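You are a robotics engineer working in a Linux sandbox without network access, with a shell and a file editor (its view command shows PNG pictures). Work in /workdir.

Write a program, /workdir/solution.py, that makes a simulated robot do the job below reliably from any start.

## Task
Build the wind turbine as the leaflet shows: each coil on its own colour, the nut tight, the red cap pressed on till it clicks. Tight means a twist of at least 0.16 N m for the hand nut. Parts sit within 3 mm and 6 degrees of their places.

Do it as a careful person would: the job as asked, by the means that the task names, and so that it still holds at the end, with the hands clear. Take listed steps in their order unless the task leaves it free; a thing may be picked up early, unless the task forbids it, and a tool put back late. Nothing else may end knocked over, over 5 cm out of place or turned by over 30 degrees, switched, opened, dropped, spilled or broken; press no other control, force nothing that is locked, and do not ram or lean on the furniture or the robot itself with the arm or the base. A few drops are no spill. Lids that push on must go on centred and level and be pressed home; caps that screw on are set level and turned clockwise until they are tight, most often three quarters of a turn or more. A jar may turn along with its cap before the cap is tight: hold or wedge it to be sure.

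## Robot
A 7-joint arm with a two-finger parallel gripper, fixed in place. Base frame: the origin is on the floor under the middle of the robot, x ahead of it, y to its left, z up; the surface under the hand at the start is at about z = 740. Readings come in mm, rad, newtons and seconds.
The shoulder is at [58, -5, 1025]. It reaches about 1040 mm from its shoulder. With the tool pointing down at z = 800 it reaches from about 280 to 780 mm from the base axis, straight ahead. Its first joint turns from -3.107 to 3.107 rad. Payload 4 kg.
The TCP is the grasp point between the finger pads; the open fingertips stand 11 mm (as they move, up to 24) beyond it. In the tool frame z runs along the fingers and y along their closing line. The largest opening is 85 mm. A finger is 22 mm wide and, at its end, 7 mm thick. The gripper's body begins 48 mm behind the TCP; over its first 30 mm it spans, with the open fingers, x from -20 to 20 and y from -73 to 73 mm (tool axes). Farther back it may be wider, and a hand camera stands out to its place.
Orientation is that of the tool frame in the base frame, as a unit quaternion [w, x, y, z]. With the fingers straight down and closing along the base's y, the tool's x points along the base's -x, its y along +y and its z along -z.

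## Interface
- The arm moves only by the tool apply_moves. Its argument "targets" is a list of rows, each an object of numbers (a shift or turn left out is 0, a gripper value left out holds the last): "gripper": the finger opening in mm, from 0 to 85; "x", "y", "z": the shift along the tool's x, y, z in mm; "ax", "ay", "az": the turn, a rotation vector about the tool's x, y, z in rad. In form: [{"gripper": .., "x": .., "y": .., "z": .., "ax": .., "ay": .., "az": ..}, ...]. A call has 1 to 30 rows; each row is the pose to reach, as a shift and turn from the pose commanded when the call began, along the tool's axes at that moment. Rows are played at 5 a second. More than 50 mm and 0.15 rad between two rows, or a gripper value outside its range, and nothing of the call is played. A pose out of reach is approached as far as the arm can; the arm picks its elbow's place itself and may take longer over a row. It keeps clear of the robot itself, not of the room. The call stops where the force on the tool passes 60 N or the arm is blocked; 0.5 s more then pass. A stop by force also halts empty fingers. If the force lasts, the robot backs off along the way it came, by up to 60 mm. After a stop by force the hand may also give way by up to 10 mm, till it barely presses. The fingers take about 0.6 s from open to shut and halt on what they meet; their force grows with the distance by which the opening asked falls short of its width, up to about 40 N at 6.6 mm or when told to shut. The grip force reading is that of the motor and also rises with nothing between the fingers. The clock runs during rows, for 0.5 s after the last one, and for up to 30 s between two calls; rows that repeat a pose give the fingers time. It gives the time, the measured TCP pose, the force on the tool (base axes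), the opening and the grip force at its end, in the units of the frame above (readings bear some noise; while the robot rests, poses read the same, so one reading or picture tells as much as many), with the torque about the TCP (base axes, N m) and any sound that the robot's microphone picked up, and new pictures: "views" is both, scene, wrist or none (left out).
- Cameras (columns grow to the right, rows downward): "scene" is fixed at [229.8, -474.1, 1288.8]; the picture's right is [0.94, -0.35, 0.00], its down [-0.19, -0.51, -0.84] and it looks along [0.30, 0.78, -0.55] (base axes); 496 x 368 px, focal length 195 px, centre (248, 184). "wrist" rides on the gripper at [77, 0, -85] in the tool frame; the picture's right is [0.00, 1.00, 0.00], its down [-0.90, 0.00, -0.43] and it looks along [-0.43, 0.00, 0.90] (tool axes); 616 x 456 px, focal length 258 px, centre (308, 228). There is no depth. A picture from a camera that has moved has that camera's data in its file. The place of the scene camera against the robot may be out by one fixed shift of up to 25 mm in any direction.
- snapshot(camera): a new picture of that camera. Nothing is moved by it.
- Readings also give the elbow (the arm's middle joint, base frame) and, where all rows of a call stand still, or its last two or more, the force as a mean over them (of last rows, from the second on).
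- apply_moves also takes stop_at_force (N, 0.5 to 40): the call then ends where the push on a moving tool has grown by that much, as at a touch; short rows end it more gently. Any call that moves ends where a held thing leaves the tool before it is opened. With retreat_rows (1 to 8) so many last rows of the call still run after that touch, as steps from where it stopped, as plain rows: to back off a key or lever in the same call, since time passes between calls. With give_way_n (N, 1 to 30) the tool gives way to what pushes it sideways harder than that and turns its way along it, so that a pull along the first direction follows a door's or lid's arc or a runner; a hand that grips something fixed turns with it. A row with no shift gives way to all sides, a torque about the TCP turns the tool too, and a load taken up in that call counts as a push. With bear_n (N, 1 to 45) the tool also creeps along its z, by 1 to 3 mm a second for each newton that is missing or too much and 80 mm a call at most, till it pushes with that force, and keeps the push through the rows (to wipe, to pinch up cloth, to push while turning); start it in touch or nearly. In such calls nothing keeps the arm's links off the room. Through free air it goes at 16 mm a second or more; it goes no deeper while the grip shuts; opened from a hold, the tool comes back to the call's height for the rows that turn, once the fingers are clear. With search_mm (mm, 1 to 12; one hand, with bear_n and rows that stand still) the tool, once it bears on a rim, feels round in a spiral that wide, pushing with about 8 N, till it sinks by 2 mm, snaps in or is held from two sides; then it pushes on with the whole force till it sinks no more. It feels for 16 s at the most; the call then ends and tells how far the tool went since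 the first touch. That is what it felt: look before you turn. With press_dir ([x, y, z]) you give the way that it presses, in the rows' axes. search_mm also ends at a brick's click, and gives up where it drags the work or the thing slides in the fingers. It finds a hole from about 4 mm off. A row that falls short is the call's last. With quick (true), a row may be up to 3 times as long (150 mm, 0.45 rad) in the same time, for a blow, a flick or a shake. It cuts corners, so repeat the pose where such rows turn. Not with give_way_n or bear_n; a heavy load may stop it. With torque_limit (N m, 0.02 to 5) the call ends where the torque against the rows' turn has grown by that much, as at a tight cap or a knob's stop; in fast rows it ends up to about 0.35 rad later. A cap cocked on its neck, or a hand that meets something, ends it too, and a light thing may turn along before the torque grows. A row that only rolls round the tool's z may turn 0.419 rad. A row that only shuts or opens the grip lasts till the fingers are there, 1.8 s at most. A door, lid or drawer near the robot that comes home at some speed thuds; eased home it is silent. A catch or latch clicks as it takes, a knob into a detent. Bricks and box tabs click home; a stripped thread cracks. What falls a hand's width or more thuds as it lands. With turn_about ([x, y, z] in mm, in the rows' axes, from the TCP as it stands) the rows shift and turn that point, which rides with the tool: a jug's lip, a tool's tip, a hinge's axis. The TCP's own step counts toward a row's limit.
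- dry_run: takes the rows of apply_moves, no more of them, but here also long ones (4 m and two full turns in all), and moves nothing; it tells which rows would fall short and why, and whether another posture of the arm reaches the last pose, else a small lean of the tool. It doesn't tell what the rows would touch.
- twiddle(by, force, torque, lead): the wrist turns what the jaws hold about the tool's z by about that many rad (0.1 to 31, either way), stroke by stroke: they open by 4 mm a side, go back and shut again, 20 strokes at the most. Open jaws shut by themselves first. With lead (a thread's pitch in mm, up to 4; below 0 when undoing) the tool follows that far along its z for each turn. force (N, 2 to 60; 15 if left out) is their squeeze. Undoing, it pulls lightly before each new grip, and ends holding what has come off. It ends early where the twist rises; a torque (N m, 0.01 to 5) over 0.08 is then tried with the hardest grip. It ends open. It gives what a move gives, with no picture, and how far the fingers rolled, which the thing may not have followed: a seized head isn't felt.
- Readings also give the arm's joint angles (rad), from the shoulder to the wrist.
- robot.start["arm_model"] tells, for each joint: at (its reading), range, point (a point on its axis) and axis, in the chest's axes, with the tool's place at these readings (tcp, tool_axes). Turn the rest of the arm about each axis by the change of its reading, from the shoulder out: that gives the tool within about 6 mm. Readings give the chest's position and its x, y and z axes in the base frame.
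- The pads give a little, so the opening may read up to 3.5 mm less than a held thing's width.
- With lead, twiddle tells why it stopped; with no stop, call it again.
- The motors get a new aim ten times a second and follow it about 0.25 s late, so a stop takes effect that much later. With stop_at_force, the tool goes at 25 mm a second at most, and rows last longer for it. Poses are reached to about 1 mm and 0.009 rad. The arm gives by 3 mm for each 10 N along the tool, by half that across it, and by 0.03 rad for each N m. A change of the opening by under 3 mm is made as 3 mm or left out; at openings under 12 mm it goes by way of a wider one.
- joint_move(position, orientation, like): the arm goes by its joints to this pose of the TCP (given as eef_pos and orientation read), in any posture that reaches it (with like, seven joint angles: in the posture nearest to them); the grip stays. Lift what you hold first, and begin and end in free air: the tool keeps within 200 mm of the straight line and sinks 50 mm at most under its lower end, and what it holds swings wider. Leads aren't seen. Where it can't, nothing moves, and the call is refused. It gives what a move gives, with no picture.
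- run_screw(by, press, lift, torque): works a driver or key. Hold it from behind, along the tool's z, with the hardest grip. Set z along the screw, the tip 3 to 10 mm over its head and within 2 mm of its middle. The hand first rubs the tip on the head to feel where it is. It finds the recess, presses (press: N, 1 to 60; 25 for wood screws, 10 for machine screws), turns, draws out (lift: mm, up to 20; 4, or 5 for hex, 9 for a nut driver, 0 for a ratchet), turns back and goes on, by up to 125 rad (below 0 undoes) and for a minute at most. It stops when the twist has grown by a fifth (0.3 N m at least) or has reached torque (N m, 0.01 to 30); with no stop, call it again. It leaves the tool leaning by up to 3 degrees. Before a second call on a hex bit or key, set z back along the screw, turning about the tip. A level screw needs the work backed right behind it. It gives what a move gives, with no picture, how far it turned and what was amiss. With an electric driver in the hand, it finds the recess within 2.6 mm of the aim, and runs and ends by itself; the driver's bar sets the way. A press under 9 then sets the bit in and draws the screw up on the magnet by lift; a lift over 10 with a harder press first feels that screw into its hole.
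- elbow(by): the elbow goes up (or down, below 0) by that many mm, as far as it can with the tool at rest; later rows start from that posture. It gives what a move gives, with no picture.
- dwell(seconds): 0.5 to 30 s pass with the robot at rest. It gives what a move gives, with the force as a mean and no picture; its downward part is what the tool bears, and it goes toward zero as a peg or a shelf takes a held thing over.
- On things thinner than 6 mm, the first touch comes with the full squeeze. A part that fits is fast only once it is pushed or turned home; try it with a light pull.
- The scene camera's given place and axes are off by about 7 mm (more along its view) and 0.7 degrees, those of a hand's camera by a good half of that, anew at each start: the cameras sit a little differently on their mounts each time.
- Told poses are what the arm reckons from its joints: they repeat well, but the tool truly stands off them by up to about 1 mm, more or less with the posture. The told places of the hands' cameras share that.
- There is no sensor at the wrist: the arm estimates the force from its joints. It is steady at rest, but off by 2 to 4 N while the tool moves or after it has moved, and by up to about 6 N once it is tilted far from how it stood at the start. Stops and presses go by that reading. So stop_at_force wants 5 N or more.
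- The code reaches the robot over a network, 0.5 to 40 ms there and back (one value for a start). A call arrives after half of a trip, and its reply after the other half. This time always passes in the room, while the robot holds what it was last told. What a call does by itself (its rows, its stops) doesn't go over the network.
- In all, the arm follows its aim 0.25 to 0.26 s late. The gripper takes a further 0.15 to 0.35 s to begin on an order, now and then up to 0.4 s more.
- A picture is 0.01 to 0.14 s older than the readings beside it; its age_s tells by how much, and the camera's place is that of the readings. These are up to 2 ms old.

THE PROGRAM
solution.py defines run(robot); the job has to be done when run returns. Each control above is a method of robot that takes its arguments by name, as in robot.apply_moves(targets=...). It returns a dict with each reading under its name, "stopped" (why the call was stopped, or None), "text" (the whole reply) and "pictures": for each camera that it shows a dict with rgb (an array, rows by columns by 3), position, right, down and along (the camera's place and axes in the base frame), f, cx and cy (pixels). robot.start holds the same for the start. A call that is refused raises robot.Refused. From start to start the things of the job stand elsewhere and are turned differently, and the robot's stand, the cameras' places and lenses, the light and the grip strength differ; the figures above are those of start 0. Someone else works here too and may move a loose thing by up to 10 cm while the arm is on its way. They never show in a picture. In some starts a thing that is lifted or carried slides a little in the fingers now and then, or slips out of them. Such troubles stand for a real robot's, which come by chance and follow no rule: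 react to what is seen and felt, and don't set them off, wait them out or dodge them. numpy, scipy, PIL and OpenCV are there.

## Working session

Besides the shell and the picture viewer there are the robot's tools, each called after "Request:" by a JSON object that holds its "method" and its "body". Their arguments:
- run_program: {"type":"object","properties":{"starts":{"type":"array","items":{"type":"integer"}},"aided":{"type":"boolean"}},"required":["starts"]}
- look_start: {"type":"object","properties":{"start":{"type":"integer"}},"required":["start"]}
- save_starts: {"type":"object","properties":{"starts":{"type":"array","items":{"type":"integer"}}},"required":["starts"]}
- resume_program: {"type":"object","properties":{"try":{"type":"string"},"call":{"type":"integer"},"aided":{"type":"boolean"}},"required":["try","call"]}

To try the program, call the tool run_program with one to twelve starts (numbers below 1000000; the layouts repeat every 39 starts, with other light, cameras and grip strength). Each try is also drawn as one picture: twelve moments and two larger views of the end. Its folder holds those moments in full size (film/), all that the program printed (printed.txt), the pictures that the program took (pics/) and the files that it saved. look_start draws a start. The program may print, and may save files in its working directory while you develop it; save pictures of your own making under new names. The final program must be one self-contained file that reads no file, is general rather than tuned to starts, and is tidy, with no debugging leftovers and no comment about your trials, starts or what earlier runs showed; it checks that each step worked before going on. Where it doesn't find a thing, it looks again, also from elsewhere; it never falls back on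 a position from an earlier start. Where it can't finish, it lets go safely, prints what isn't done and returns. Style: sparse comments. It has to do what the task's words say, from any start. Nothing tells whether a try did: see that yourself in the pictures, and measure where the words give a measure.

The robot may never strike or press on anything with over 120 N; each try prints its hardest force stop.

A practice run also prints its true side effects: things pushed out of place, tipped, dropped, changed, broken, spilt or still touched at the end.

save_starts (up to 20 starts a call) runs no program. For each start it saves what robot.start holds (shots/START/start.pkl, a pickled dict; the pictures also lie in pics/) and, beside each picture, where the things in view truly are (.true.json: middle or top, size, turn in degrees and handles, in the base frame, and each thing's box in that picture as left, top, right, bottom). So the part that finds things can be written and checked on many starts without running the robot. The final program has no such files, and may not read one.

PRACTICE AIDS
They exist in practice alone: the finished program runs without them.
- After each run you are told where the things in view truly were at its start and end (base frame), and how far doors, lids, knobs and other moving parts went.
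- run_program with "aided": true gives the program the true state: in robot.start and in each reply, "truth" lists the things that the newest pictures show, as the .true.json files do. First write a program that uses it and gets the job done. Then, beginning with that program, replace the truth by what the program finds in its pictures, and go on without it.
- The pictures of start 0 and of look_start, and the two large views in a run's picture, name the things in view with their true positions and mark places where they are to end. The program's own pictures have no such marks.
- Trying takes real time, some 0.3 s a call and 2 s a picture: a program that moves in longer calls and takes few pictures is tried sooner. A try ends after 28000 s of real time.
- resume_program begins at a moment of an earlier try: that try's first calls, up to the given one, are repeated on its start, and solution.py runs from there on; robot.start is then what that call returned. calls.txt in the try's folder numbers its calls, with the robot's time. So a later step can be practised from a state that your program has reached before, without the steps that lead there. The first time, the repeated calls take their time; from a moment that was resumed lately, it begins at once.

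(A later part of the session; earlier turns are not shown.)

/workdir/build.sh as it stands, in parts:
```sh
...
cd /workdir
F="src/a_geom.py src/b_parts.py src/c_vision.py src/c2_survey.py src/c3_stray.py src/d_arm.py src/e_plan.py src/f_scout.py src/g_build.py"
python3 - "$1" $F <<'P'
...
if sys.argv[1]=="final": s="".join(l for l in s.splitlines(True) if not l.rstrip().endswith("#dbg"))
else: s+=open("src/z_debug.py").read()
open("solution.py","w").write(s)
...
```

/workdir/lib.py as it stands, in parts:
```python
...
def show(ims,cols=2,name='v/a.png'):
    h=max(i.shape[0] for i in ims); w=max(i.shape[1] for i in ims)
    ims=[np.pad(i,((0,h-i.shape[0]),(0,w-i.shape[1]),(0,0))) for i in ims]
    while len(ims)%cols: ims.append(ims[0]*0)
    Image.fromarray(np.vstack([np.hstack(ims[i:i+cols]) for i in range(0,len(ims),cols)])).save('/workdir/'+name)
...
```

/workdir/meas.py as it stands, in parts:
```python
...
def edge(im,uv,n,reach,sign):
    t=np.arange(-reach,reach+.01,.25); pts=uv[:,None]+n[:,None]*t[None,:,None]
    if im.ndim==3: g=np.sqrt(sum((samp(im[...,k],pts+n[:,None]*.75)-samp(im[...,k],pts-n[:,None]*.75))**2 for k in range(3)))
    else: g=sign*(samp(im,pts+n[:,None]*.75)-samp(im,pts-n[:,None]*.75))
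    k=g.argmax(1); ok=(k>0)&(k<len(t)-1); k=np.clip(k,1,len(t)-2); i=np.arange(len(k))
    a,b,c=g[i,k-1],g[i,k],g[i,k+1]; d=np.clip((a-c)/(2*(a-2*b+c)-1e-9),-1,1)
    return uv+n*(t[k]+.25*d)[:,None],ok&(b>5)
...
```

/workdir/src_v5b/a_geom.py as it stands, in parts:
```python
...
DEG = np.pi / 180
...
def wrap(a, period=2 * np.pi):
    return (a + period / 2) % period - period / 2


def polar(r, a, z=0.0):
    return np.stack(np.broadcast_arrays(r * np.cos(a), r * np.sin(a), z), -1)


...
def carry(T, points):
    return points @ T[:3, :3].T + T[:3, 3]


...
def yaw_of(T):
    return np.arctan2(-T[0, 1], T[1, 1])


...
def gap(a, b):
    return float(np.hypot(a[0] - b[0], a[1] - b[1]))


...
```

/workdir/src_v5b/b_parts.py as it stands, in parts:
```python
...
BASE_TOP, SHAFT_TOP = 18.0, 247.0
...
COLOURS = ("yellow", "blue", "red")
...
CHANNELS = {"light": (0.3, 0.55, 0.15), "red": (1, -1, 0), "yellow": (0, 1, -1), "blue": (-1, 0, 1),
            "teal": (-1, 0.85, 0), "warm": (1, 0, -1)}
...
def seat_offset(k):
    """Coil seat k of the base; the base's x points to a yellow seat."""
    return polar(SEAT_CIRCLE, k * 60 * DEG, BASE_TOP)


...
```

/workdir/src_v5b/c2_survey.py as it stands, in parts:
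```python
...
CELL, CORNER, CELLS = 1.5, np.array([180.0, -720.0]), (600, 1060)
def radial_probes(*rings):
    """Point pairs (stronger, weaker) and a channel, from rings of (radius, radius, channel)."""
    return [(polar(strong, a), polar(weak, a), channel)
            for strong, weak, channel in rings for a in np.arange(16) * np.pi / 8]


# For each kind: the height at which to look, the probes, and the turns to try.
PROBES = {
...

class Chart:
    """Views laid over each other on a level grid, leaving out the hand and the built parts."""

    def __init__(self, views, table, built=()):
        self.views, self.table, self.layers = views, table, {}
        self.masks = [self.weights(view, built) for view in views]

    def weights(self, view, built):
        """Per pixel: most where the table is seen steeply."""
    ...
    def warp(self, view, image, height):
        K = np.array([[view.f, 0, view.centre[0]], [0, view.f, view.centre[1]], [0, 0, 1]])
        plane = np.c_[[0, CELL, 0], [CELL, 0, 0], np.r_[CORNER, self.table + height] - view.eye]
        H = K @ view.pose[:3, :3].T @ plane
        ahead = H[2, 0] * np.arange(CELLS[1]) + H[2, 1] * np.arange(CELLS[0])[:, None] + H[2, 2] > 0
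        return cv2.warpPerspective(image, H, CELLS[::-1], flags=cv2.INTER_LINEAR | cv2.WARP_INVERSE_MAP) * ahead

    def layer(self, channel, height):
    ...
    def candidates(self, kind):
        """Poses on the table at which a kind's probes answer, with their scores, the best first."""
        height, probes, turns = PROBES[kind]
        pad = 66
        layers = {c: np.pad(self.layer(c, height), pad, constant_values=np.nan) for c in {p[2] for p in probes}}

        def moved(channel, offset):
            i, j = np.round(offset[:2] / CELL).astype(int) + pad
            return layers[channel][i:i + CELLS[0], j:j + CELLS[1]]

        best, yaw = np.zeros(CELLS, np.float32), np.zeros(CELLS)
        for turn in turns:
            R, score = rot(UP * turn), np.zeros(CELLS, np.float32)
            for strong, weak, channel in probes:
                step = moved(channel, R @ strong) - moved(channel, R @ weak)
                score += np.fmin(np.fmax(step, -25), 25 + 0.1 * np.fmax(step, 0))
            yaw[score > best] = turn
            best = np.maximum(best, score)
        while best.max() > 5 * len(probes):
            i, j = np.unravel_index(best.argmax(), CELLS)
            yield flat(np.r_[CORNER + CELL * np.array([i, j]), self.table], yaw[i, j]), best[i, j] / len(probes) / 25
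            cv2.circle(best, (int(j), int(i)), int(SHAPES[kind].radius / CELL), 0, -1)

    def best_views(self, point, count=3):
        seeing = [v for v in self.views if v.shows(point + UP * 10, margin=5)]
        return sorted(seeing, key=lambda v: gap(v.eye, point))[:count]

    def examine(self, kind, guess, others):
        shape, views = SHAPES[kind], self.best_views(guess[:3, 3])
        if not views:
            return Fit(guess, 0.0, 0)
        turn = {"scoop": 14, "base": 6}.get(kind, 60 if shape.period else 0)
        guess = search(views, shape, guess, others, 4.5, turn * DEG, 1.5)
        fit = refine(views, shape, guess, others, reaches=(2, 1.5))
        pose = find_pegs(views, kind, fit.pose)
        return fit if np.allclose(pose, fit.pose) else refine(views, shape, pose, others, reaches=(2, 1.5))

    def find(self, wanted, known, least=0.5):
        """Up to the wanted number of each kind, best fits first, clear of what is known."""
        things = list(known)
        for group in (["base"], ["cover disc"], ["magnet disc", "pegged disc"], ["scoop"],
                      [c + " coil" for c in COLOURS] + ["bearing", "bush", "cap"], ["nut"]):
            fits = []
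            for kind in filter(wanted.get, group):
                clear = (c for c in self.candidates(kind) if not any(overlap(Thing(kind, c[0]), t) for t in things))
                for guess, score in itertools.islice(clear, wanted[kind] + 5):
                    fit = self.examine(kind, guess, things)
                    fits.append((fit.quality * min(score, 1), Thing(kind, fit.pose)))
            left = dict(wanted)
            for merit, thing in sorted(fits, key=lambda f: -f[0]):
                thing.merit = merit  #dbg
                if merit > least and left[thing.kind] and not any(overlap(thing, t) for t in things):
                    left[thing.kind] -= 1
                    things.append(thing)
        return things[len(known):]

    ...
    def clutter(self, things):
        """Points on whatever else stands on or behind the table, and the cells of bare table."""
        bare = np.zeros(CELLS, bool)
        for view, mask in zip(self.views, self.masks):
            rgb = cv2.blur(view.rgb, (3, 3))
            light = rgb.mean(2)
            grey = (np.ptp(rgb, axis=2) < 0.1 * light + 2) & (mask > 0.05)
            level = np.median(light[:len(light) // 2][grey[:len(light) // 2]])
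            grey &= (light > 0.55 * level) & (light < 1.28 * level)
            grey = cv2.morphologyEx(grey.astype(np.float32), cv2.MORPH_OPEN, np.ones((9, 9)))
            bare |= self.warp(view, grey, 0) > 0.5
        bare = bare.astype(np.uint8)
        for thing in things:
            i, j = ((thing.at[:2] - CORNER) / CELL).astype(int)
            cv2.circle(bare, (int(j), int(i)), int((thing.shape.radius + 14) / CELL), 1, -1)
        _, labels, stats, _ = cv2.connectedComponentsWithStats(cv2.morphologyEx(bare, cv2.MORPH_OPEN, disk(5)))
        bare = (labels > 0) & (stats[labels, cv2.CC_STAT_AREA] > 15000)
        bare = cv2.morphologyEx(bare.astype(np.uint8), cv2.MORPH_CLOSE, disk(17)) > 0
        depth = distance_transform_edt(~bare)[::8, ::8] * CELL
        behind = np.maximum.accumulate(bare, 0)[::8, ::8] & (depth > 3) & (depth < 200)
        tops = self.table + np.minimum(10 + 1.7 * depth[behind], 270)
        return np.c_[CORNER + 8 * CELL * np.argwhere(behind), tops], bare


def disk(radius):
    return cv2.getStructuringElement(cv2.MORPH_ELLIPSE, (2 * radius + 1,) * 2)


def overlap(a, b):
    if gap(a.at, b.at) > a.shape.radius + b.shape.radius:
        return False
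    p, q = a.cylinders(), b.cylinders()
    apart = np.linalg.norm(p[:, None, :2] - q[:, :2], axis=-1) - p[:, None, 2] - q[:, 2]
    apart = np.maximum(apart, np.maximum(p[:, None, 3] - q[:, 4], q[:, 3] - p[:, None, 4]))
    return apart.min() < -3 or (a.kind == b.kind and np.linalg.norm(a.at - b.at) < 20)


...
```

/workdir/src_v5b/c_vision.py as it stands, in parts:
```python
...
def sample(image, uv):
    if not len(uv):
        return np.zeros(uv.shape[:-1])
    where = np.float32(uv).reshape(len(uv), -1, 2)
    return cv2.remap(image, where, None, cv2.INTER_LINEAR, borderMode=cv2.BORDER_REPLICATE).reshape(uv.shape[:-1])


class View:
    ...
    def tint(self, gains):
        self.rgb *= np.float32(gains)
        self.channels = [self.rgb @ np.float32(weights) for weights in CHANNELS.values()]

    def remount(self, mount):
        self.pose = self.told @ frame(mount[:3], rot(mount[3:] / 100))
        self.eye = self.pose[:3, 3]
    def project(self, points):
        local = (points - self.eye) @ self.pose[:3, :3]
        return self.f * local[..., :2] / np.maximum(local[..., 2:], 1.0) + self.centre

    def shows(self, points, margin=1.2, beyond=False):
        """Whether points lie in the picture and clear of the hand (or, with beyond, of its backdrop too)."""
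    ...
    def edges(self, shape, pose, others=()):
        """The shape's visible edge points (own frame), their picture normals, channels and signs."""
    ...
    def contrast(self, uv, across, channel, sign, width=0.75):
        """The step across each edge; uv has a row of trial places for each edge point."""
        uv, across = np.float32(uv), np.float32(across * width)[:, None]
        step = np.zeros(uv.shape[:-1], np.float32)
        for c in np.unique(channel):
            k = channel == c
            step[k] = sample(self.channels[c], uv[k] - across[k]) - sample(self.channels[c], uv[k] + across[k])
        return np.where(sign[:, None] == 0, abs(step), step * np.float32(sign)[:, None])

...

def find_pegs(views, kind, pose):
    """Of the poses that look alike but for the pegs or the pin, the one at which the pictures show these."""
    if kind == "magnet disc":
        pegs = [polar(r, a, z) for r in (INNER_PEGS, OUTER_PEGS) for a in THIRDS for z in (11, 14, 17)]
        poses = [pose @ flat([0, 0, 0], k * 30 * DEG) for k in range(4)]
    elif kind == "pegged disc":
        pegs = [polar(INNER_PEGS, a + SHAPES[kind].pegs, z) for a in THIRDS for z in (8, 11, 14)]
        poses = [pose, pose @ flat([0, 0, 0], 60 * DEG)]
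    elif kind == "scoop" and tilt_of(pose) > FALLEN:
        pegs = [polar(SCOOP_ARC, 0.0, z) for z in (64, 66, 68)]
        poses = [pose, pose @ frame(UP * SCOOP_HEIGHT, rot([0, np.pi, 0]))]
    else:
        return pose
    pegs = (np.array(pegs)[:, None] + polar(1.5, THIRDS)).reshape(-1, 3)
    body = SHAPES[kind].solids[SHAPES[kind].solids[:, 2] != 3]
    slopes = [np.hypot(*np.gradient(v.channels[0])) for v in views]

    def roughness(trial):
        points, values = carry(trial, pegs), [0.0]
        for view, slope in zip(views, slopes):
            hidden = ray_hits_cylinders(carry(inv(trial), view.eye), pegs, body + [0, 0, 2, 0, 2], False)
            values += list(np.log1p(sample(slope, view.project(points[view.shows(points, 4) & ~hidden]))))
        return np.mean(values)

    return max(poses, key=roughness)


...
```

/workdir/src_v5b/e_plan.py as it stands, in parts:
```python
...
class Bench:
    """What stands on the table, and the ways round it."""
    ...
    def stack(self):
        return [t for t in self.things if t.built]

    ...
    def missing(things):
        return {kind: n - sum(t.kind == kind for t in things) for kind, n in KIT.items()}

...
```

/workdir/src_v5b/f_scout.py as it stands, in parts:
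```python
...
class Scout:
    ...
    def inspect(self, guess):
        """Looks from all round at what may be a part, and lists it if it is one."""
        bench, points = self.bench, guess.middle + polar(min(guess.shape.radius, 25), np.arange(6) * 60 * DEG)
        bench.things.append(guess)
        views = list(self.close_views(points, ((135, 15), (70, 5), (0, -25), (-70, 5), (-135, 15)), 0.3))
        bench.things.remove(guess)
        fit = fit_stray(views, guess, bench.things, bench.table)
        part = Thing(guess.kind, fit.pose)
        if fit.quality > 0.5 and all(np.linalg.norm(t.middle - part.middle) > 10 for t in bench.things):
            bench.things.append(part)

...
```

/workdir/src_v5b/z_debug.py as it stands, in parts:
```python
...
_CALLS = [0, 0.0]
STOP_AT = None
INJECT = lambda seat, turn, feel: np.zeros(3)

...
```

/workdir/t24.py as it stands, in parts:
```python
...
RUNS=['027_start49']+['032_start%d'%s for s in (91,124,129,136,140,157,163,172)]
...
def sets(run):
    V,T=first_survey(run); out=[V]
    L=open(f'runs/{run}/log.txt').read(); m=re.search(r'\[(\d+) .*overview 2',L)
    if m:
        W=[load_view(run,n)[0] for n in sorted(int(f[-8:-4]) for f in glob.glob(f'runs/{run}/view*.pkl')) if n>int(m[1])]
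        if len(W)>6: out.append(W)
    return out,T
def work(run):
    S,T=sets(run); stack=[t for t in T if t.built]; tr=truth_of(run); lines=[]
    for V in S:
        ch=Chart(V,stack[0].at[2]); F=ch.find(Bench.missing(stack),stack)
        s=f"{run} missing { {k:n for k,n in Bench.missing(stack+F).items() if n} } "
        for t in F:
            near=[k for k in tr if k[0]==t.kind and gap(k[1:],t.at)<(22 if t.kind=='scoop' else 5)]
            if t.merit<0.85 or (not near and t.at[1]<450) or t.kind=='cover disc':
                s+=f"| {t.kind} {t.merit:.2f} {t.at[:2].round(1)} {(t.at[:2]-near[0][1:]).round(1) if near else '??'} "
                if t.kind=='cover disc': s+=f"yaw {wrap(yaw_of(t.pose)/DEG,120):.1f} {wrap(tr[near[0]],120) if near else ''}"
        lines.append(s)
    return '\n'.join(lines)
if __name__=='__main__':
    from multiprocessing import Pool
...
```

```bash
cd /workdir && cat > t25.py <<'E'
from t24 import *
ims=[]
for run,at in (('032_start91',[470,446,756]),('027_start49',[398,531,756]),('032_start129',[362,444,756]),('032_start172',[428,505,756])):
    S,T=sets(run)
    vs=sum([Chart(V,740).best_views(np.array(at,float),3) for V in S],[])[:6]
    for v in vs:
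        u=v.project(np.array(at,float)).astype(int); im=np.pad(v.raw,((30,30),(30,30),(0,0)))[u[1]:u[1]+60,u[0]:u[0]+60]
        ims.append(cv2.resize(im,None,fx=4,fy=4,interpolation=cv2.INTER_NEAREST))
        print(run,[v.raw[tuple(v.project(np.array(at)+d).round().astype(int)[::-1].clip(0,455))].tolist() for d in ([0,0,0],[-12,0,0],[0,12,0],[-30,10,-16])], int(np.median(v.raw[:228].mean(2))))
    while len(ims)%6: ims.append(ims[0]*0)
show(ims,6)
E
OMP_NUM_THREADS=1 python3 t25.py
```

```text
032_start91 [[109, 78, 52], [234, 233, 212], [234, 233, 218], [223, 211, 192]] 131
032_start91 [[124, 76, 18], [228, 228, 207], [230, 230, 219], [226, 214, 196]] 130
032_start91 [[129, 77, 7], [238, 238, 211], [239, 238, 218], [229, 216, 198]] 135
032_start91 [[151, 100, 33], [254, 253, 245], [254, 255, 255], [255, 243, 223]] 149
032_start91 [[135, 85, 28], [218, 218, 194], [218, 218, 199], [208, 197, 180]] 128
032_start91 [[148, 89, 8], [255, 255, 238], [252, 252, 238], [254, 238, 218]] 143
027_start49 [[118, 54, 47], [247, 183, 175], [255, 196, 180], [168, 150, 138]] 114
027_start49 [[110, 14, 2], [245, 180, 169], [247, 179, 166], [173, 155, 145]] 109
032_start129 [[26, 25, 36], [115, 159, 219], [114, 160, 220], [185, 170, 158]] 80
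032_start129 [[5, 8, 35], [135, 174, 229], [132, 171, 227], [193, 179, 164]] 86
032_start129 [[19, 21, 37], [123, 173, 238], [121, 170, 235], [196, 182, 167]] 88
032_start129 [[25, 25, 45], [143, 185, 245], [145, 188, 248], [213, 196, 181]] 94
032_start129 [[12, 18, 47], [136, 183, 247], [137, 183, 247], [217, 201, 185]] 92
032_start172 [[76, 49, 43], [255, 112, 93], [254, 118, 99], [197, 188, 174]] 121
032_start172 [[69, 2, 0], [253, 108, 95], [249, 110, 94], [191, 181, 167]] 121
```

View /workdir/v/a.png

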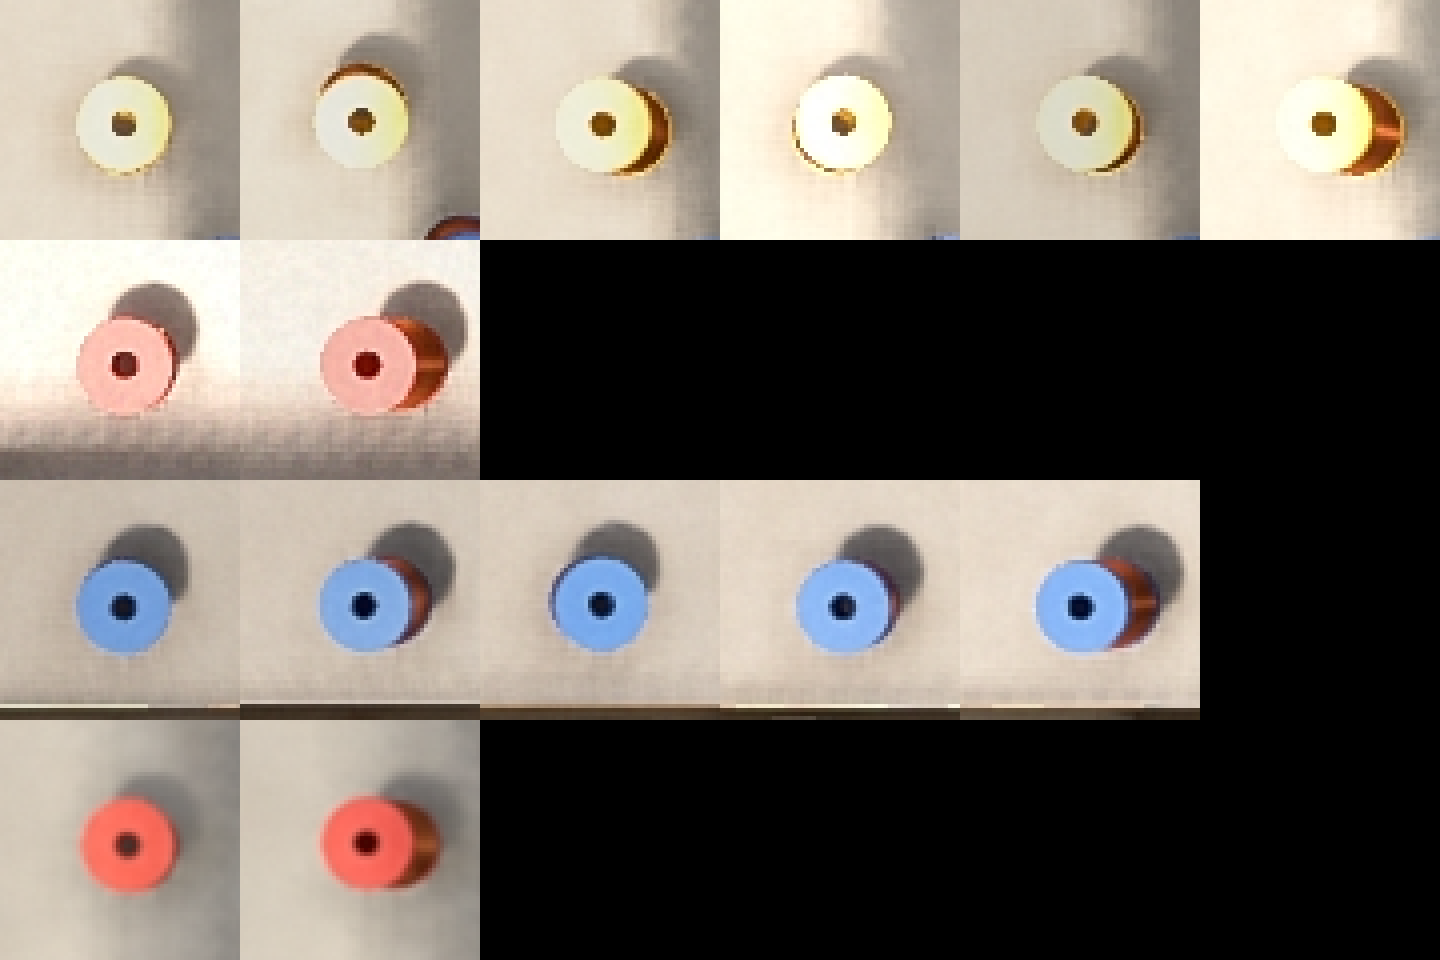

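```bash
cd /workdir && grep -h "meet the robot" runs/02[1-7]*/replies.txt runs/032*/replies.txt | sed -E 's/.*eef_pos: (\[[^]]*\]).*joint angles: (\[[^]]*\]) \| elbow: (\[[^]]*\]).*(short by [0-9.]* mm).*/\1 \2 \3 \4/' | cut -c1-170 | head -20; grep -c "meet the robot" runs/02[1-7]*/replies.txt runs/032*/replies.txt | grep -v ":0"; echo; grep -h "stray" runs/02[3-7]*/log.txt | awk '{ $1="";$2="";$3="";print}' | sed 's/free.*->//' | awk '{print}' | cut -c1-90 | sort -k4 | awk 'NR%1==0' | head -90
```

```text
[374.8, -107.1, 1039.6] [-0.531, -0.187, 0.0, 2.14, -0.291, 0.829, 0.691] [-10.1, 35.0, 1438.1] short by 29.0 mm
[374.2, -108.8, 1040.1] [-0.7, -0.187, -0.129, 2.14, -0.342, 0.841, 0.754] [-3.9, 47.1, 1438.0] short by 31.0 mm
[360.0, -139.4, 1039.1] [-0.773, -0.169, -0.061, 2.133, -0.384, 0.874, 0.906] [5.1, 45.9, 1439.0] short by 25.0 mm
[360.9, -142.1, 1039.4] [-0.817, -0.164, -0.096, 2.128, -0.391, 0.876, 0.927] [8.9, 47.1, 1439.9] short by 27.0 mm
runs/021_start9/replies.txt:1
runs/024_start22/replies.txt:1
runs/027_start42/replies.txt:1
runs/032_start172/replies.txt:1

   stray cover disc  0.0 [ 942. -378. 751.36] 0 0
   stray cover disc  0.0 [1002. 393. 751.36] 0 0
   stray cover disc  0.0 [1002. 513. 751.36] 0 0
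   stray cover disc  0.0 [1008. 396. 751.36] 0 0
   stray cover disc  0.0 [1008. 501. 751.36] 0 0
   stray red coil  0.0 [570.3 368.14 755.86] 0 193
   stray red coil  0.0 [733.78 288.63 747.86] 0 275
   stray cover disc  0.0 [975. 369. 751.36] 0 0
   stray cover disc  0.0 [996. 498. 751.36] 0 0
   stray cover disc  0.01 [ 439.77 -185.88 751.36] 0 620
   stray cover disc  0.01 [ 664.86 -303.43 756.36] 0 671
   stray cover disc  0.02 [ 547.49 -187.75 751.36] 0 572
   stray cover disc  0.02 [ 557.26 -167.91 751.36] 0 633
   stray cover disc  0.02 [438.72 178.86 751.36] 0 500
   stray cover disc  0.03 [ 434.58 -183.93 751.36] 0 587
   stray cover disc  0.03 [ 624.86 -148.28 751.36] 0 544
   stray cover disc  0.03 [ 683.77 -292.63 756.36] 0 747
   stray cover disc  0.03 [287.42 121.11 751.36] 0 527
   stray cover disc  0.04 [500.85 -31.94 756.36] 0 730
   stray cover disc  0.05 [ 556.88 -183.28 756.36] 0 713
   stray cover disc  0.05 [ 557.23 -184.09 751.36] 0 604
   stray cover disc  0.05 [ 605.6 -228.14 751.36] 0 546
   stray cover disc  0.05 [ 637.63 -152.72 756.36] 0 719
   stray cover disc  0.05 [ 686.1 -292.8 756.36] 0 748
   stray cover disc  0.05 [ 686.57 -291.77 756.36] 0 753
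   stray cover disc  0.05 [ 704.98 -292.96 756.36] 0 760
   stray cover disc  0.05 [459.23 191.01 751.36] 0 440
   stray cover disc  0.05 [532.84 182.3 768.77] 0 560
   stray cover disc  0.06 [303.1 301.79 751.36] 0 576
   stray cover disc  0.06 [977.79 154.99 751.36] 0 424
   stray cover disc  0.07 [474.1 82.2 769.36] 0 766
   stray cover disc  0.07 [547.48 146.79 769.36] 0 700
   stray cover disc  0.07 [572.02 71.85 768.72] 0 633
   stray red coil  0.07 [804.58 300.94 757.86] 90 337
   stray cover disc  0.07 [886.88 84.74 751.36] 0 756
   stray cover disc  0.08 [588.46 225.51 768.72] 0 671
   stray cover disc  0.09 [534.17 199.98 768.85] 0 576
   stray red coil  0.09 [572.95 88.16 757.86] 90 210
   stray cover disc  0.09 [890.89 185.19 751.36] 0 706
   stray red coil  0.12 [508.59 201.17 775.86] 90 324
   stray cover disc  0.12 [539.31 148.7 768.96] 0 554
   stray cover disc  0.12 [539.82 148.84 768.72] 0 504
   stray red coil  0.14 [571.97 96.53 765.86] 0 275
   stray red coil  0.15 [563.57 95.17 765.86] 0 275
   stray cover disc  0.25 [569.28 370.89 754.51] 3 493
   stray red coil  0.27 [562.75 97.43 762.55] 30 330
   stray red coil  0.32 [564.31 99.63 758.24] 19 249
   stray cover disc  0.46 [568.7 370.49 754.32] 0 340
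   stray red coil  0.47 [514.13 189.77 761.59] 47 131
   stray cover disc  0.55 [ 696.19 -204.22 751.68] 0 626
   stray cover disc  0.56 [ 695.82 -204.45 751.26] 2 208
   stray blue coil  0.71 [538.37 257.48 758.33] 90 510
   stray red coil  0.74 [397.88 529.98 747.86] 0 275
   stray cover disc  0.75 [568.82 370.52 754.48] 0 160
   stray red coil  0.76 [397.76 529.92 747.86] 0 275
   stray red coil  0.76 [397.82 529.8 747.86] 0 275
   stray red coil  0.77 [397.81 529.85 747.86] 0 275
   stray red coil  0.77 [397.83 529.62 747.86] 0 275
   stray red coil  0.79 [397.79 529.76 747.86] 0 275
   stray red coil  0.8 [397.96 529.92 747.86] 0 275
   stray cover disc  0.82 [ 696.09 -204.14 751.27] 0 255
   stray red coil  0.84 [515.73 199.74 760.01] 26 109
   stray cover disc  0.84 [571.14 -97.42 751.51] 0 310
   stray red coil  0.89 [402.6 344.38 747.69] 0 275
   stray cover disc  0.91 [562.81 437.75 751.19] 0 780
   stray red coil  0.92 [400.64 346.83 747.69] 0 275
   stray cover disc  0.94 [557.09 497.54 751.19] 0 790
   stray yellow coil  0.95 [453.75 236.42 748.08] 0 275
   stray red coil  0.96 [316.42 228.75 747.65] 2 105
   stray red coil  0.96 [515.57 196.55 759.64] 21 47
   stray magnet disc  0.96 [654.58 311.4 753.08] 0 1137
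   stray yellow coil  0.97 [534.56 501.94 747.75] 0 275
   stray pegged disc  0.97 [566. 241.24 751.12] 0 776
   stray blue coil  0.98 [446.71 327.95 747.69] 0 275
   stray red coil  0.98 [507.63 196.41 759.72] 22 79
   stray cover disc  0.98 [562.94 521.99 750.07] 0 790
   stray pegged disc  0.99 [ 750.55 -215.68 751.15] 0 782
   stray yellow coil  0.99 [458.97 233.72 748.08] 0 275
   stray red coil  0.99 [502.74 260.26 747.87] 0 275
   stray yellow coil  0.99 [544.51 269.37 748.16] 0 275
   stray pegged disc  0.99 [610.61 -59.72 751.44] 0 776
   stray cover disc  0.99 [676.63 459.09 751.66] 0 763
   stray pegged disc  1.0 [ 696.09 -204.2 751.36] 0 774
   stray cover disc  1.0 [ 696.12 -204.18 751.53] 0 260
   stray cover disc  1.0 [ 696.15 -204.23 751.86] 1 160
   stray red coil  1.0 [507.69 197.52 759.25] 21 43
   stray pegged disc  1.0 [571.17 -97.4 751.36] 0 771
   stray scoop  0.83 [ 431.19 -358.11 775.64] 0 595
   stray scoop  0.85 [434.43 14.99 775.16] 0 606
   stray bearing  1.0 [470.43 434.36 746.08] 0 280
```

```bash
cd /workdir && for r in 021_start9 024_start22 027_start42; do echo == $r; grep -B5 -A7 "SHORT robot's body" runs/$r/log.txt | cut -c1-150; done; grep -h -B2 "meet the robot" runs/032_start172/replies.txt | cut -c1-420;  grep -h "q \[" runs/032_start163/log.txt | tail -10 | cut -c1-130; grep -h "elbow:" runs/032_start163/replies.txt | tail -22 | sed -E 's/.*eef_pos: (\[[^]]*\]).*joint angles: (\[[^]]*\]) \| elbow: (\[[^]]*\]).*/\1 \2 \3/' | uniq | head -8
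```

```text
== 021_start9
== 024_start22
== 027_start42
82 apply_moves {'targets': 8} clock: 190.9 | eef_pos: [358.4, -149.2, 1038.6] | orientation: [0.002, 0.976, 0.001, 0.218] | ft_force: [3.9, -0.3, -0.1] | wrist_torque: [0.13, 0.45, -0.24] | grip_width: 85.1 | grip_force: 0.1 | joint angles: [-0.826, -0.157, -0.079, 2.126, -0.396, 0.878, 0.956] | elbow: [10.9, 45.2, 1439.9] | joints allow a turn about the tool's z of: [0.873, -0.873] | chest position: [-0.1, -0.0, 102
83 apply_moves {'targets': 1, 'views': 'wrist'} clock: 191.7 | eef_pos: [358.2, -149.5, 1039.6] | orientation: [0.001, 0.976, 0.0, 0.217] | ft_force: [4.5, -0.8, -0.2] | mean force: [4.31, -0.79, -0.16] | wrist_torque: [0.19, 0.54, -0.25] | grip_width: 85.1 | grip_force: 0.0 | joint angles: [-0.826, -0.157, -0.077, 2.121, -0.398, 0.885, 0.956] | elbow: [10.9, 45.2, 1439.9] | joints allow a turn about the tool's z of:
84 apply_moves {'targets': 7} clock: 192.4 | eef_pos: [360.9, -142.1, 1039.4] | orientation: [0.001, 0.976, 0.001, 0.217] | ft_force: [2.1, -0.5, -0.8] | wrist_torque: [0.07, 0.23, -0.21] | grip_width: 85.1 | grip_force: 0.1 | joint angles: [-0.817, -0.164, -0.096, 2.128, -0.391, 0.876, 0.927] | elbow: [8.9, 47.1, 1439.9] | out of reach, approached as far as the arm can: row 1 (row 1: the arm would meet the robot's b
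[80 184s 173r]    pic [0.01, 0.01, -0.28, 0.14, -0.01, 0.08] q [ 0.9  0.7  0.3  1.6 -0.6  0.8 -1.8] F [ 1.1 -1.  -1.1]
[82 192s 177r]    pic [-0.61, 0.6, 0.44, -0.02, -0.01, 0.06] q [-1.   0.3  0.2  1.6 -0.5  1.1  1.4] F [1.3 1.4 0.8]
[84 195s 179r]    pic [-0.29, 0.25, 0.42, 0.01, -0.01, 0.08] q [-0.7 -0.2  0.   2.1 -0.4  0.9  0.9] F [-0.2 -0.7 -0.7]
[86 198s 181r]    pic [0.01, 0.49, -0.31, -0.0, 0.1, 0.03] q [-0.2 -0.3 -0.5  2.2 -0.   0.8 -0.2] F [ 1.5  1.2 -1.4]
[88 201s 183r]    pic [0.5, 0.25, -0.74, -0.05, 0.06, 0.03] q [ 0.2  0.3 -1.   1.8  0.7  1.2 -1.5] F [ 2.3  0.  -0.3]
[91 208s 187r]    pic [-0.46, 0.27, 0.62, -0.06, -0.03, -0.08] q [ 1.2  0.6 -0.1  1.1  0.5  1.3 -1.4] F [ 1.7 -0.6  1.4]
[93 212s 189r]    pic [-0.38, 1.51, 0.77, -0.1, -0.03, -0.09] q [ 0.6  0.6 -0.1  1.2  0.3  1.  -0.8] F [ 1.4  0.4 -1.6]
[95 215s 191r]    pic [0.37, 0.54, -0.03, -0.11, -0.0, -0.11] q [ 0.1  0.3 -0.1  1.6  0.2  0.8 -0.3] F [ 1.9  2.2 -1.1]
[97 218s 193r]    pic [0.91, 0.77, -0.2, 0.05, -0.07, -0.01] q [-0.4  0.4 -0.2  1.5 -0.1  0.8  0.4] F [-0.4  0.  -1.9]
[99 220s 195r]    pic [1.05, 0.18, -0.02, -0.01, -0.06, -0.0] q [-0.8  0.7 -0.2  1.  -0.2  1.1  0.7] F [3.1 0.1 0.3]
[394.5, 384.8, 852.8] [0.864, 0.689, 0.098, 1.524, -0.169, 0.972, -1.058] [238.0, 200.1, 1349.0]
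[419.1, 409.4, 852.3] [0.906, 0.66, 0.274, 1.649, -0.56, 0.77, -1.813] [224.0, 200.1, 1356.1]
[419.1, 409.6, 852.2] [0.906, 0.66, 0.274, 1.649, -0.56, 0.77, -1.812] [224.0, 201.0, 1356.0]
[357.9, -379.2, 1040.2] [-1.0, 0.286, 0.213, 1.641, -0.527, 1.112, 1.414] [119.9, -104.0, 1428.3]
[358.2, -379.0, 1040.0] [-0.998, 0.286, 0.213, 1.641, -0.524, 1.11, 1.41] [119.9, -104.0, 1428.3]
[358.6, -149.3, 1039.6] [-0.709, -0.161, 0.019, 2.124, -0.37, 0.874, 0.927] [6.0, 39.0, 1439.9]
[358.6, -149.3, 1039.8] [-0.71, -0.159, 0.021, 2.121, -0.372, 0.88, 0.929] [6.0, 39.0, 1439.9]
[359.0, 81.2, 1039.6] [-0.232, -0.29, -0.48, 2.176, -0.026, 0.801, -0.246] [-61.0, 22.1, 1427.2]
```

```bash
cd /workdir && python3 - <<'E'
import re
def sub(f,a,b):
    s=open(f).read(); assert s.count(a)==1,(f,a,s.count(a)); open(f,'w').write(s.replace(a,b))
sub('src/c_vision.py','''        return np.zeros(uv.shape[:-1])
    where = np.float32(uv).reshape(len(uv), -1, 2)
    return cv2.remap(image, where, None, cv2.INTER_LINEAR, borderMode=cv2.BORDER_REPLICATE).reshape(uv.shape[:-1])
''','''        return np.zeros(uv.shape[:-1])
    where = np.float32(uv).reshape(len(uv), -1, 2)
    values = cv2.remap(image, where, None, cv2.INTER_LINEAR, borderMode=cv2.BORDER_REPLICATE)
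    return values.reshape(uv.shape[:-1] + image.shape[2:])
''')
sub('src/c_vision.py','''for weights in CHANNELS.values()]

    def remount''','''for weights in CHANNELS.values()]
        self.glare = np.clip((self.rgb.min(2) - 155) / 25, 0, 1)

    def remount''')
sub('src/c_vision.py','''        uv, across = np.float32(uv), np.float32(across * width)[:, None]
        step = np.zeros(uv.shape[:-1], np.float32)
        for c in np.unique(channel):
            k = channel == c
            step[k] = sample(self.channels[c], uv[k] - across[k]) - sample(self.channels[c], uv[k] + across[k])
        return np.where''','''        uv, across = np.float32(uv), np.float32(across)[:, None]
        inner, outer, step = uv - across * width, uv + across * width, np.zeros(uv.shape[:-1], np.float32)
        for c in np.unique(channel):
            k = channel == c
            step[k] = sample(self.channels[c], inner[k]) - sample(self.channels[c], outer[k])
        # Sunlight bleaches a colour; any contrast will do then.
        glare = sample(self.glare, inner - 1.2 * across) * ((channel > 0) & (sign > 0))[:, None]
        if (k := glare.any(1)).any():
            change = np.linalg.norm(sample(self.rgb, inner[k]) - sample(self.rgb, outer[k]), axis=-1)
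            step[k] += glare[k] * (change - step[k])
        return np.where''')
s=open('src/c2_survey.py').read()
a=s.index('# For each kind: the height'); b=s.index('class Chart')
s=s[:a]+'''def turned(probes, limit, step):
    return [(probes, a * DEG) for a in range(0, limit, step)]


def rings(*sets):
    return [(radial_probes(*rings), 0.0) for rings in sets]


# For each kind: the height at which to look, and the probes to try, each with a turn.
# The second set of a coloured part is for when sunlight has bleached it.
PROBES = {
    "base": (BASE_TOP, turned([(seat_offset(k) + polar(17, a), seat_offset(k) + polar(28, a), COLOURS[k % 3])
                               for k in range(6) for a in k * 60 * DEG + np.arange(4) * np.pi / 2], 180, 6)),
    "scoop": (45, turned([(polar(27, a), polar(r, a), "teal") for r in (15, 39) for a in np.linspace(0, np.pi, 9)]
                         + [(polar(27, a), polar(27, b), "teal") for a, b in ((0, -0.6), (np.pi, np.pi + 0.6))],
                         360, 12)),
    "magnet disc": (6, rings([(90, 80, "light"), (92, 68, "light")])),
    "pegged disc": (5, rings([(80, 90, "light"), (68, 92, "light")])),
    "cover disc": (5, rings([(80, 90, "warm")], [(78, 96, "yellow")])),
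    "bearing": (12, rings([(13.6, 10.2, "light"), (6.9, 10.2, "light")])),
    "bush": (10, rings([(8.5, 14.5, "yellow"), (8.5, 14.5, "warm")])),
    "nut": (13, rings([(23, 13.5, "light"), (8, 1.5, "light")])),
    "cap": (10, rings([(6, 15, "red")])),
    **{c + " coil": (16, rings([(14.5, 22, c), (10, 2, c)], [(10, 2, "light"), (2, 30, c)])) for c in COLOURS}}


'''+s[b:]
open('src/c2_survey.py','w').write(s)
sub('src/c2_survey.py','''        height, probes, turns = PROBES[kind]
        pad = 66
        layers = {c: np.pad(self.layer(c, height), pad, constant_values=np.nan) for c in {p[2] for p in probes}}
''','''        (height, trials), pad = PROBES[kind], 66
        layers = {c: np.pad(self.layer(c, height), pad, constant_values=np.nan)
                  for c in {p[2] for probes, _ in trials for p in probes}}
''')
sub('src/c2_survey.py','''        for turn in turns:
''','''        for probes, turn in trials:
''')
sub('src/c2_survey.py','''25 + 0.1 * np.fmax(step, 0))
''','''25 + 0.1 * np.fmax(step, 0)) / (25 * len(probes))
''')
sub('src/c2_survey.py','''best.max() > 5 * len(probes):''','''best.max() > 0.2:''')
sub('src/c2_survey.py''',''', best[i, j] / len(probes) / 25''',''', best[i, j]''')
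sub('src/c2_survey.py','''thing.merit = merit  #dbg''','''thing.merit = merit; FITS.append((thing.kind, thing.at[:2], merit))  #dbg''')
sub('src/z_debug.py','STOP_AT = None','STOP_AT = None\nFITS = []')
E
cat > t26.py <<'E'
from t24 import *
def work(run):
    S,T=sets(run); stack=[t for t in T if t.built]; lines=[]
    for V in S:
        FITS.clear(); t0=time.process_time()
        ch=Chart(V,stack[0].at[2]); F=ch.find(Bench.missing(stack),stack)
        s=f"{run} {time.process_time()-t0:.0f}s missing { {k:n for k,n in Bench.missing(stack+F).items() if n} } "
        for t in F:
            if t.merit<0.85 and t.kind!='scoop' or t.kind=='cover disc':
                s+=f"| {t.kind} {t.merit:.2f} {t.at[:2].round(1)} "
                if t.kind=='cover disc': s+=f"yaw {wrap(yaw_of(t.pose)/DEG,120):.1f} "
        s+='\n      rivals: '+'; '.join(f"{k} {m:.2f} {p.round()} on {[t.kind for t in F if gap(t.at,p)<20]}" for k,p,m in FITS if m>0.4 and not any(t.kind==k and gap(t.at,p)<10 for t in F) and k not in('scoop','cap','bearing','nut','bush'))
        lines.append(s)
    return '\n'.join(lines)
if __name__=='__main__':
    from multiprocessing import Pool
    with Pool(2) as p:
        for s in p.imap(work,RUNS): print(s,flush=True)
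E
time OMP_NUM_THREADS=1 python3 t26.py
```

```text
027_start49 9s missing {} | cover disc 0.95 [543.  662.1] yaw 38.7 
      rivals: yellow coil 0.91 [398. 530.] on ['red coil']; red coil 0.75 [366. 122.] on ['yellow coil']; red coil 0.74 [382. 298.] on ['yellow coil']; red coil 0.41 [406. 509.] on []; yellow coil 0.41 [406. 509.] on []
032_start91 10s missing {} | cover disc 0.96 [522.1 615.5] yaw -56.3 
      rivals: red coil 0.97 [470. 446.] on ['yellow coil']; blue coil 0.91 [470. 446.] on ['yellow coil']
032_start91 11s missing {} | cover disc 0.94 [521.8 615.7] yaw -56.3 
      rivals: blue coil 0.93 [470. 446.] on ['yellow coil']; red coil 0.93 [470. 446.] on ['yellow coil']; red coil 0.59 [429. 116.] on ['yellow coil']
032_start124 11s missing {} | cover disc 0.87 [515.1 563.4] yaw -11.4 
      rivals: red coil 0.82 [ 421. -125.] on ['yellow coil']; red coil 0.69 [352.  79.] on ['yellow coil']
032_start124 11s missing {} | cover disc 0.91 [514.8 563.3] yaw -11.4 
      rivals: red coil 0.82 [ 422. -126.] on ['yellow coil']; red coil 0.76 [352.  78.] on ['yellow coil']
032_start129 10s missing {} | cover disc 1.00 [608.4 551.6] yaw 10.0 
      rivals: red coil 0.85 [436. 177.] on ['yellow coil']; red coil 0.80 [386. 103.] on ['yellow coil']
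032_start129 11s missing {} | cover disc 1.00 [608.4 551.8] yaw 10.0 
      rivals: red coil 0.85 [386. 103.] on ['yellow coil']; red coil 0.83 [437. 177.] on ['yellow coil']; yellow coil 0.40 [814. 299.] on []
032_start136 11s missing {} | cover disc 0.89 [644.6 552.4] yaw 53.3 
      rivals: red coil 0.70 [419. 114.] on ['yellow coil']; red coil 0.70 [508. 239.] on ['yellow coil']
032_start136 11s missing {} | cover disc 0.85 [644.6 552.7] yaw 53.3 
      rivals: red coil 0.69 [508. 239.] on ['yellow coil']; red coil 0.42 [419. 114.] on ['yellow coil']
032_start140 11s missing {} | cover disc 0.86 [601.5 516.1] yaw 28.4 
      rivals: red coil 0.78 [388. 197.] on ['yellow coil']; red coil 0.77 [452.  -4.] on ['yellow coil']
032_start140 11s missing {} | cover disc 0.88 [601.4 516.3] yaw 28.3 
      rivals: red coil 0.78 [452.  -5.] on ['yellow coil']; red coil 0.77 [388. 197.] on ['yellow coil']
032_start157 10s missing {} | cover disc 0.82 [535.8 689.8] yaw 37.0 
      rivals: red coil 0.87 [344. -93.] on ['yellow coil']; red coil 0.58 [357. 360.] on ['yellow coil']
032_start157 12s missing {} | cover disc 0.93 [552.  752.4] yaw 37.3 
      rivals: red coil 0.76 [343. -93.] on ['yellow coil']; red coil 0.65 [357. 360.] on ['yellow coil']
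032_start163 11s missing {} | cover disc 0.94 [514.7 563. ] yaw -11.3 | bush 0.83 [449.1  22.9] 
      rivals: red coil 0.87 [ 421. -126.] on ['yellow coil']; red coil 0.80 [352.  79.] on ['yellow coil']
032_start163 12s missing {} | cover disc 0.95 [514.4 562.6] yaw -11.4 
      rivals: red coil 0.87 [ 421. -126.] on ['yellow coil']; red coil 0.85 [352.  78.] on ['yellow coil']
032_start172 11s missing {} | cover disc 0.97 [539.5 643.4] yaw -4.0 | nut 0.73 [ 418.6 -232.3] 
      rivals: red coil 0.80 [370. 293.] on ['yellow coil']; red coil 0.77 [288.  82.] on ['yellow coil']
real	1m31.566s
user	2m58.400s
sys	0m1.140s
```

```bash
cd /workdir && python3 - <<'E'
def sub(f,a,b):
    s=open(f).read(); assert s.count(a)==1,(f,a,s.count(a)); open(f,'w').write(s.replace(a,b))
sub('src/c_vision.py','''def find_pegs(''','''def coil_kind(views, pose):
    """Which coil stands at a pose, by the most colourful spots of its top and its bore."""
    points = carry(pose, polar(np.arange(1, 15, 1.5)[:, None], np.arange(12) * 30 * DEG, 16).reshape(-1, 3))
    rgb = np.vstack([sample(v.rgb, v.project(points[v.shows(points, 3)])).reshape(-1, 3) for v in views])
    red, green, blue = np.ptp(rgb, axis=1) ** 4 @ rgb
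    HUES.append((pose[:2, 3], np.array([red, green, blue]) / max(red, green, blue)))  #dbg
    return "blue coil" if blue > red else "yellow coil" if green - blue > 0.45 * (red - green) else "red coil"


def find_pegs(''')
sub('src/c2_survey.py','''        pose = find_pegs(views, kind, fit.pose)
''','''        if kind.endswith("coil") and coil_kind(views, fit.pose) != kind:
            return fit._replace(quality=0.0)
        pose = find_pegs(views, kind, fit.pose)
''')
sub('src/z_debug.py','FITS = []','FITS, HUES = [], []')
s=open('src/c2_survey.py').read()
a=s.index('            rgb = cv2.blur(view.rgb, (3, 3))'); b=s.index('        bare = bare.astype(np.uint8)')
s=s[:a]+'''            bare |= self.warp(view, table_pixels(view, mask > 0.05).astype(np.float32), 0) > 0.5
'''+s[b:]
s=s.replace('''def overlap(a, b):''','''def opened(mask, radius):
    return cv2.morphologyEx(mask.astype(np.uint8), cv2.MORPH_OPEN, disk(radius))


def patches(mask, area):
    _, labels, stats, _ = cv2.connectedComponentsWithStats(mask)
    return ((labels > 0) & (stats[labels, cv2.CC_STAT_AREA] > area)).astype(np.uint8)


def table_pixels(view, valid):
    """Where a picture shows the table's grey, or a wide and even patch of sunlight with its soft edge."""
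    rgb = cv2.blur(view.rgb, (3, 3))
    light, tint, upper = rgb.mean(2), np.ptp(rgb, axis=2) - 2, slice(len(rgb) // 2)
    grey, pale = valid & (tint < 0.1 * light), valid & (tint < 0.22 * light)
    level = np.median(light[upper][grey[upper]])
    sun = patches(opened(pale & (light > 1.28 * level) & (np.hypot(*np.gradient(light)) < 3), 4), 5000)
    shade = grey & (light < 1.28 * level)
    return opened((shade | pale & (cv2.dilate(sun, disk(14)) > 0)) & (light > 0.55 * level), 5)


def overlap(a, b):''')
s=s.replace('''        _, labels, stats, _ = cv2.connectedComponentsWithStats(cv2.morphologyEx(bare, cv2.MORPH_OPEN, disk(5)))
        bare = (labels > 0) & (stats[labels, cv2.CC_STAT_AREA] > 15000)
        bare = cv2.morphologyEx(bare.astype(np.uint8), cv2.MORPH_CLOSE, disk(17)) > 0
''','''        bare = cv2.morphologyEx(patches(opened(bare, 5), 15000), cv2.MORPH_CLOSE, disk(17)) > 0
''')
open('src/c2_survey.py','w').write(s)
sub('src/f_scout.py','''        if fit.quality > 0.5 and all(np.linalg.norm(t.middle - part.middle) > 10 for t in bench.things):
''','''        exposed = fit.quality * fit.count > 0.4 * sum(len(v.edges(part.shape, part.pose)[0]) for v in views)
        if fit.quality > 0.5 and exposed and all(np.linalg.norm(t.middle - part.middle) > 10 for t in bench.things):
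''')
E
cat > t27.py <<'E'
from t24 import *
def work(run):
    S,T=sets(run); V=S[0]
    ch=Chart(V,T[0].at[2]); tops,bare=ch.clutter([t for t in T if t.kind!='cover disc' or t.at[1]<300])
    im=np.dstack([np.nan_to_num(ch.layer('light',0))*0.8]*3).clip(0,255).astype(np.uint8)
    im[bare,1]=np.minimum(im[bare,1].astype(int)+50,255)
    for x,y,z in tops: cv2.circle(im,(int((y-CORNER[1])/CELL),int((x-CORNER[0])/CELL)),2,(255,0,int(z-740)),-1)
    im=cv2.resize(im[::-1,::-1],None,fx=.5,fy=.5,interpolation=cv2.INTER_AREA); cv2.putText(im,run,(3,290),0,.5,(255,255,0),1)
    return im
if __name__=='__main__':
    from multiprocessing import Pool
    R=RUNS+['027_start39','027_start42','027_start47'] if len(sys.argv)<2 else sys.argv[1:]
    with Pool(2) as p: show(p.map(work,R),3)
E
OMP_NUM_THREADS=1 python3 t27.py
```

```text
(no output)
```

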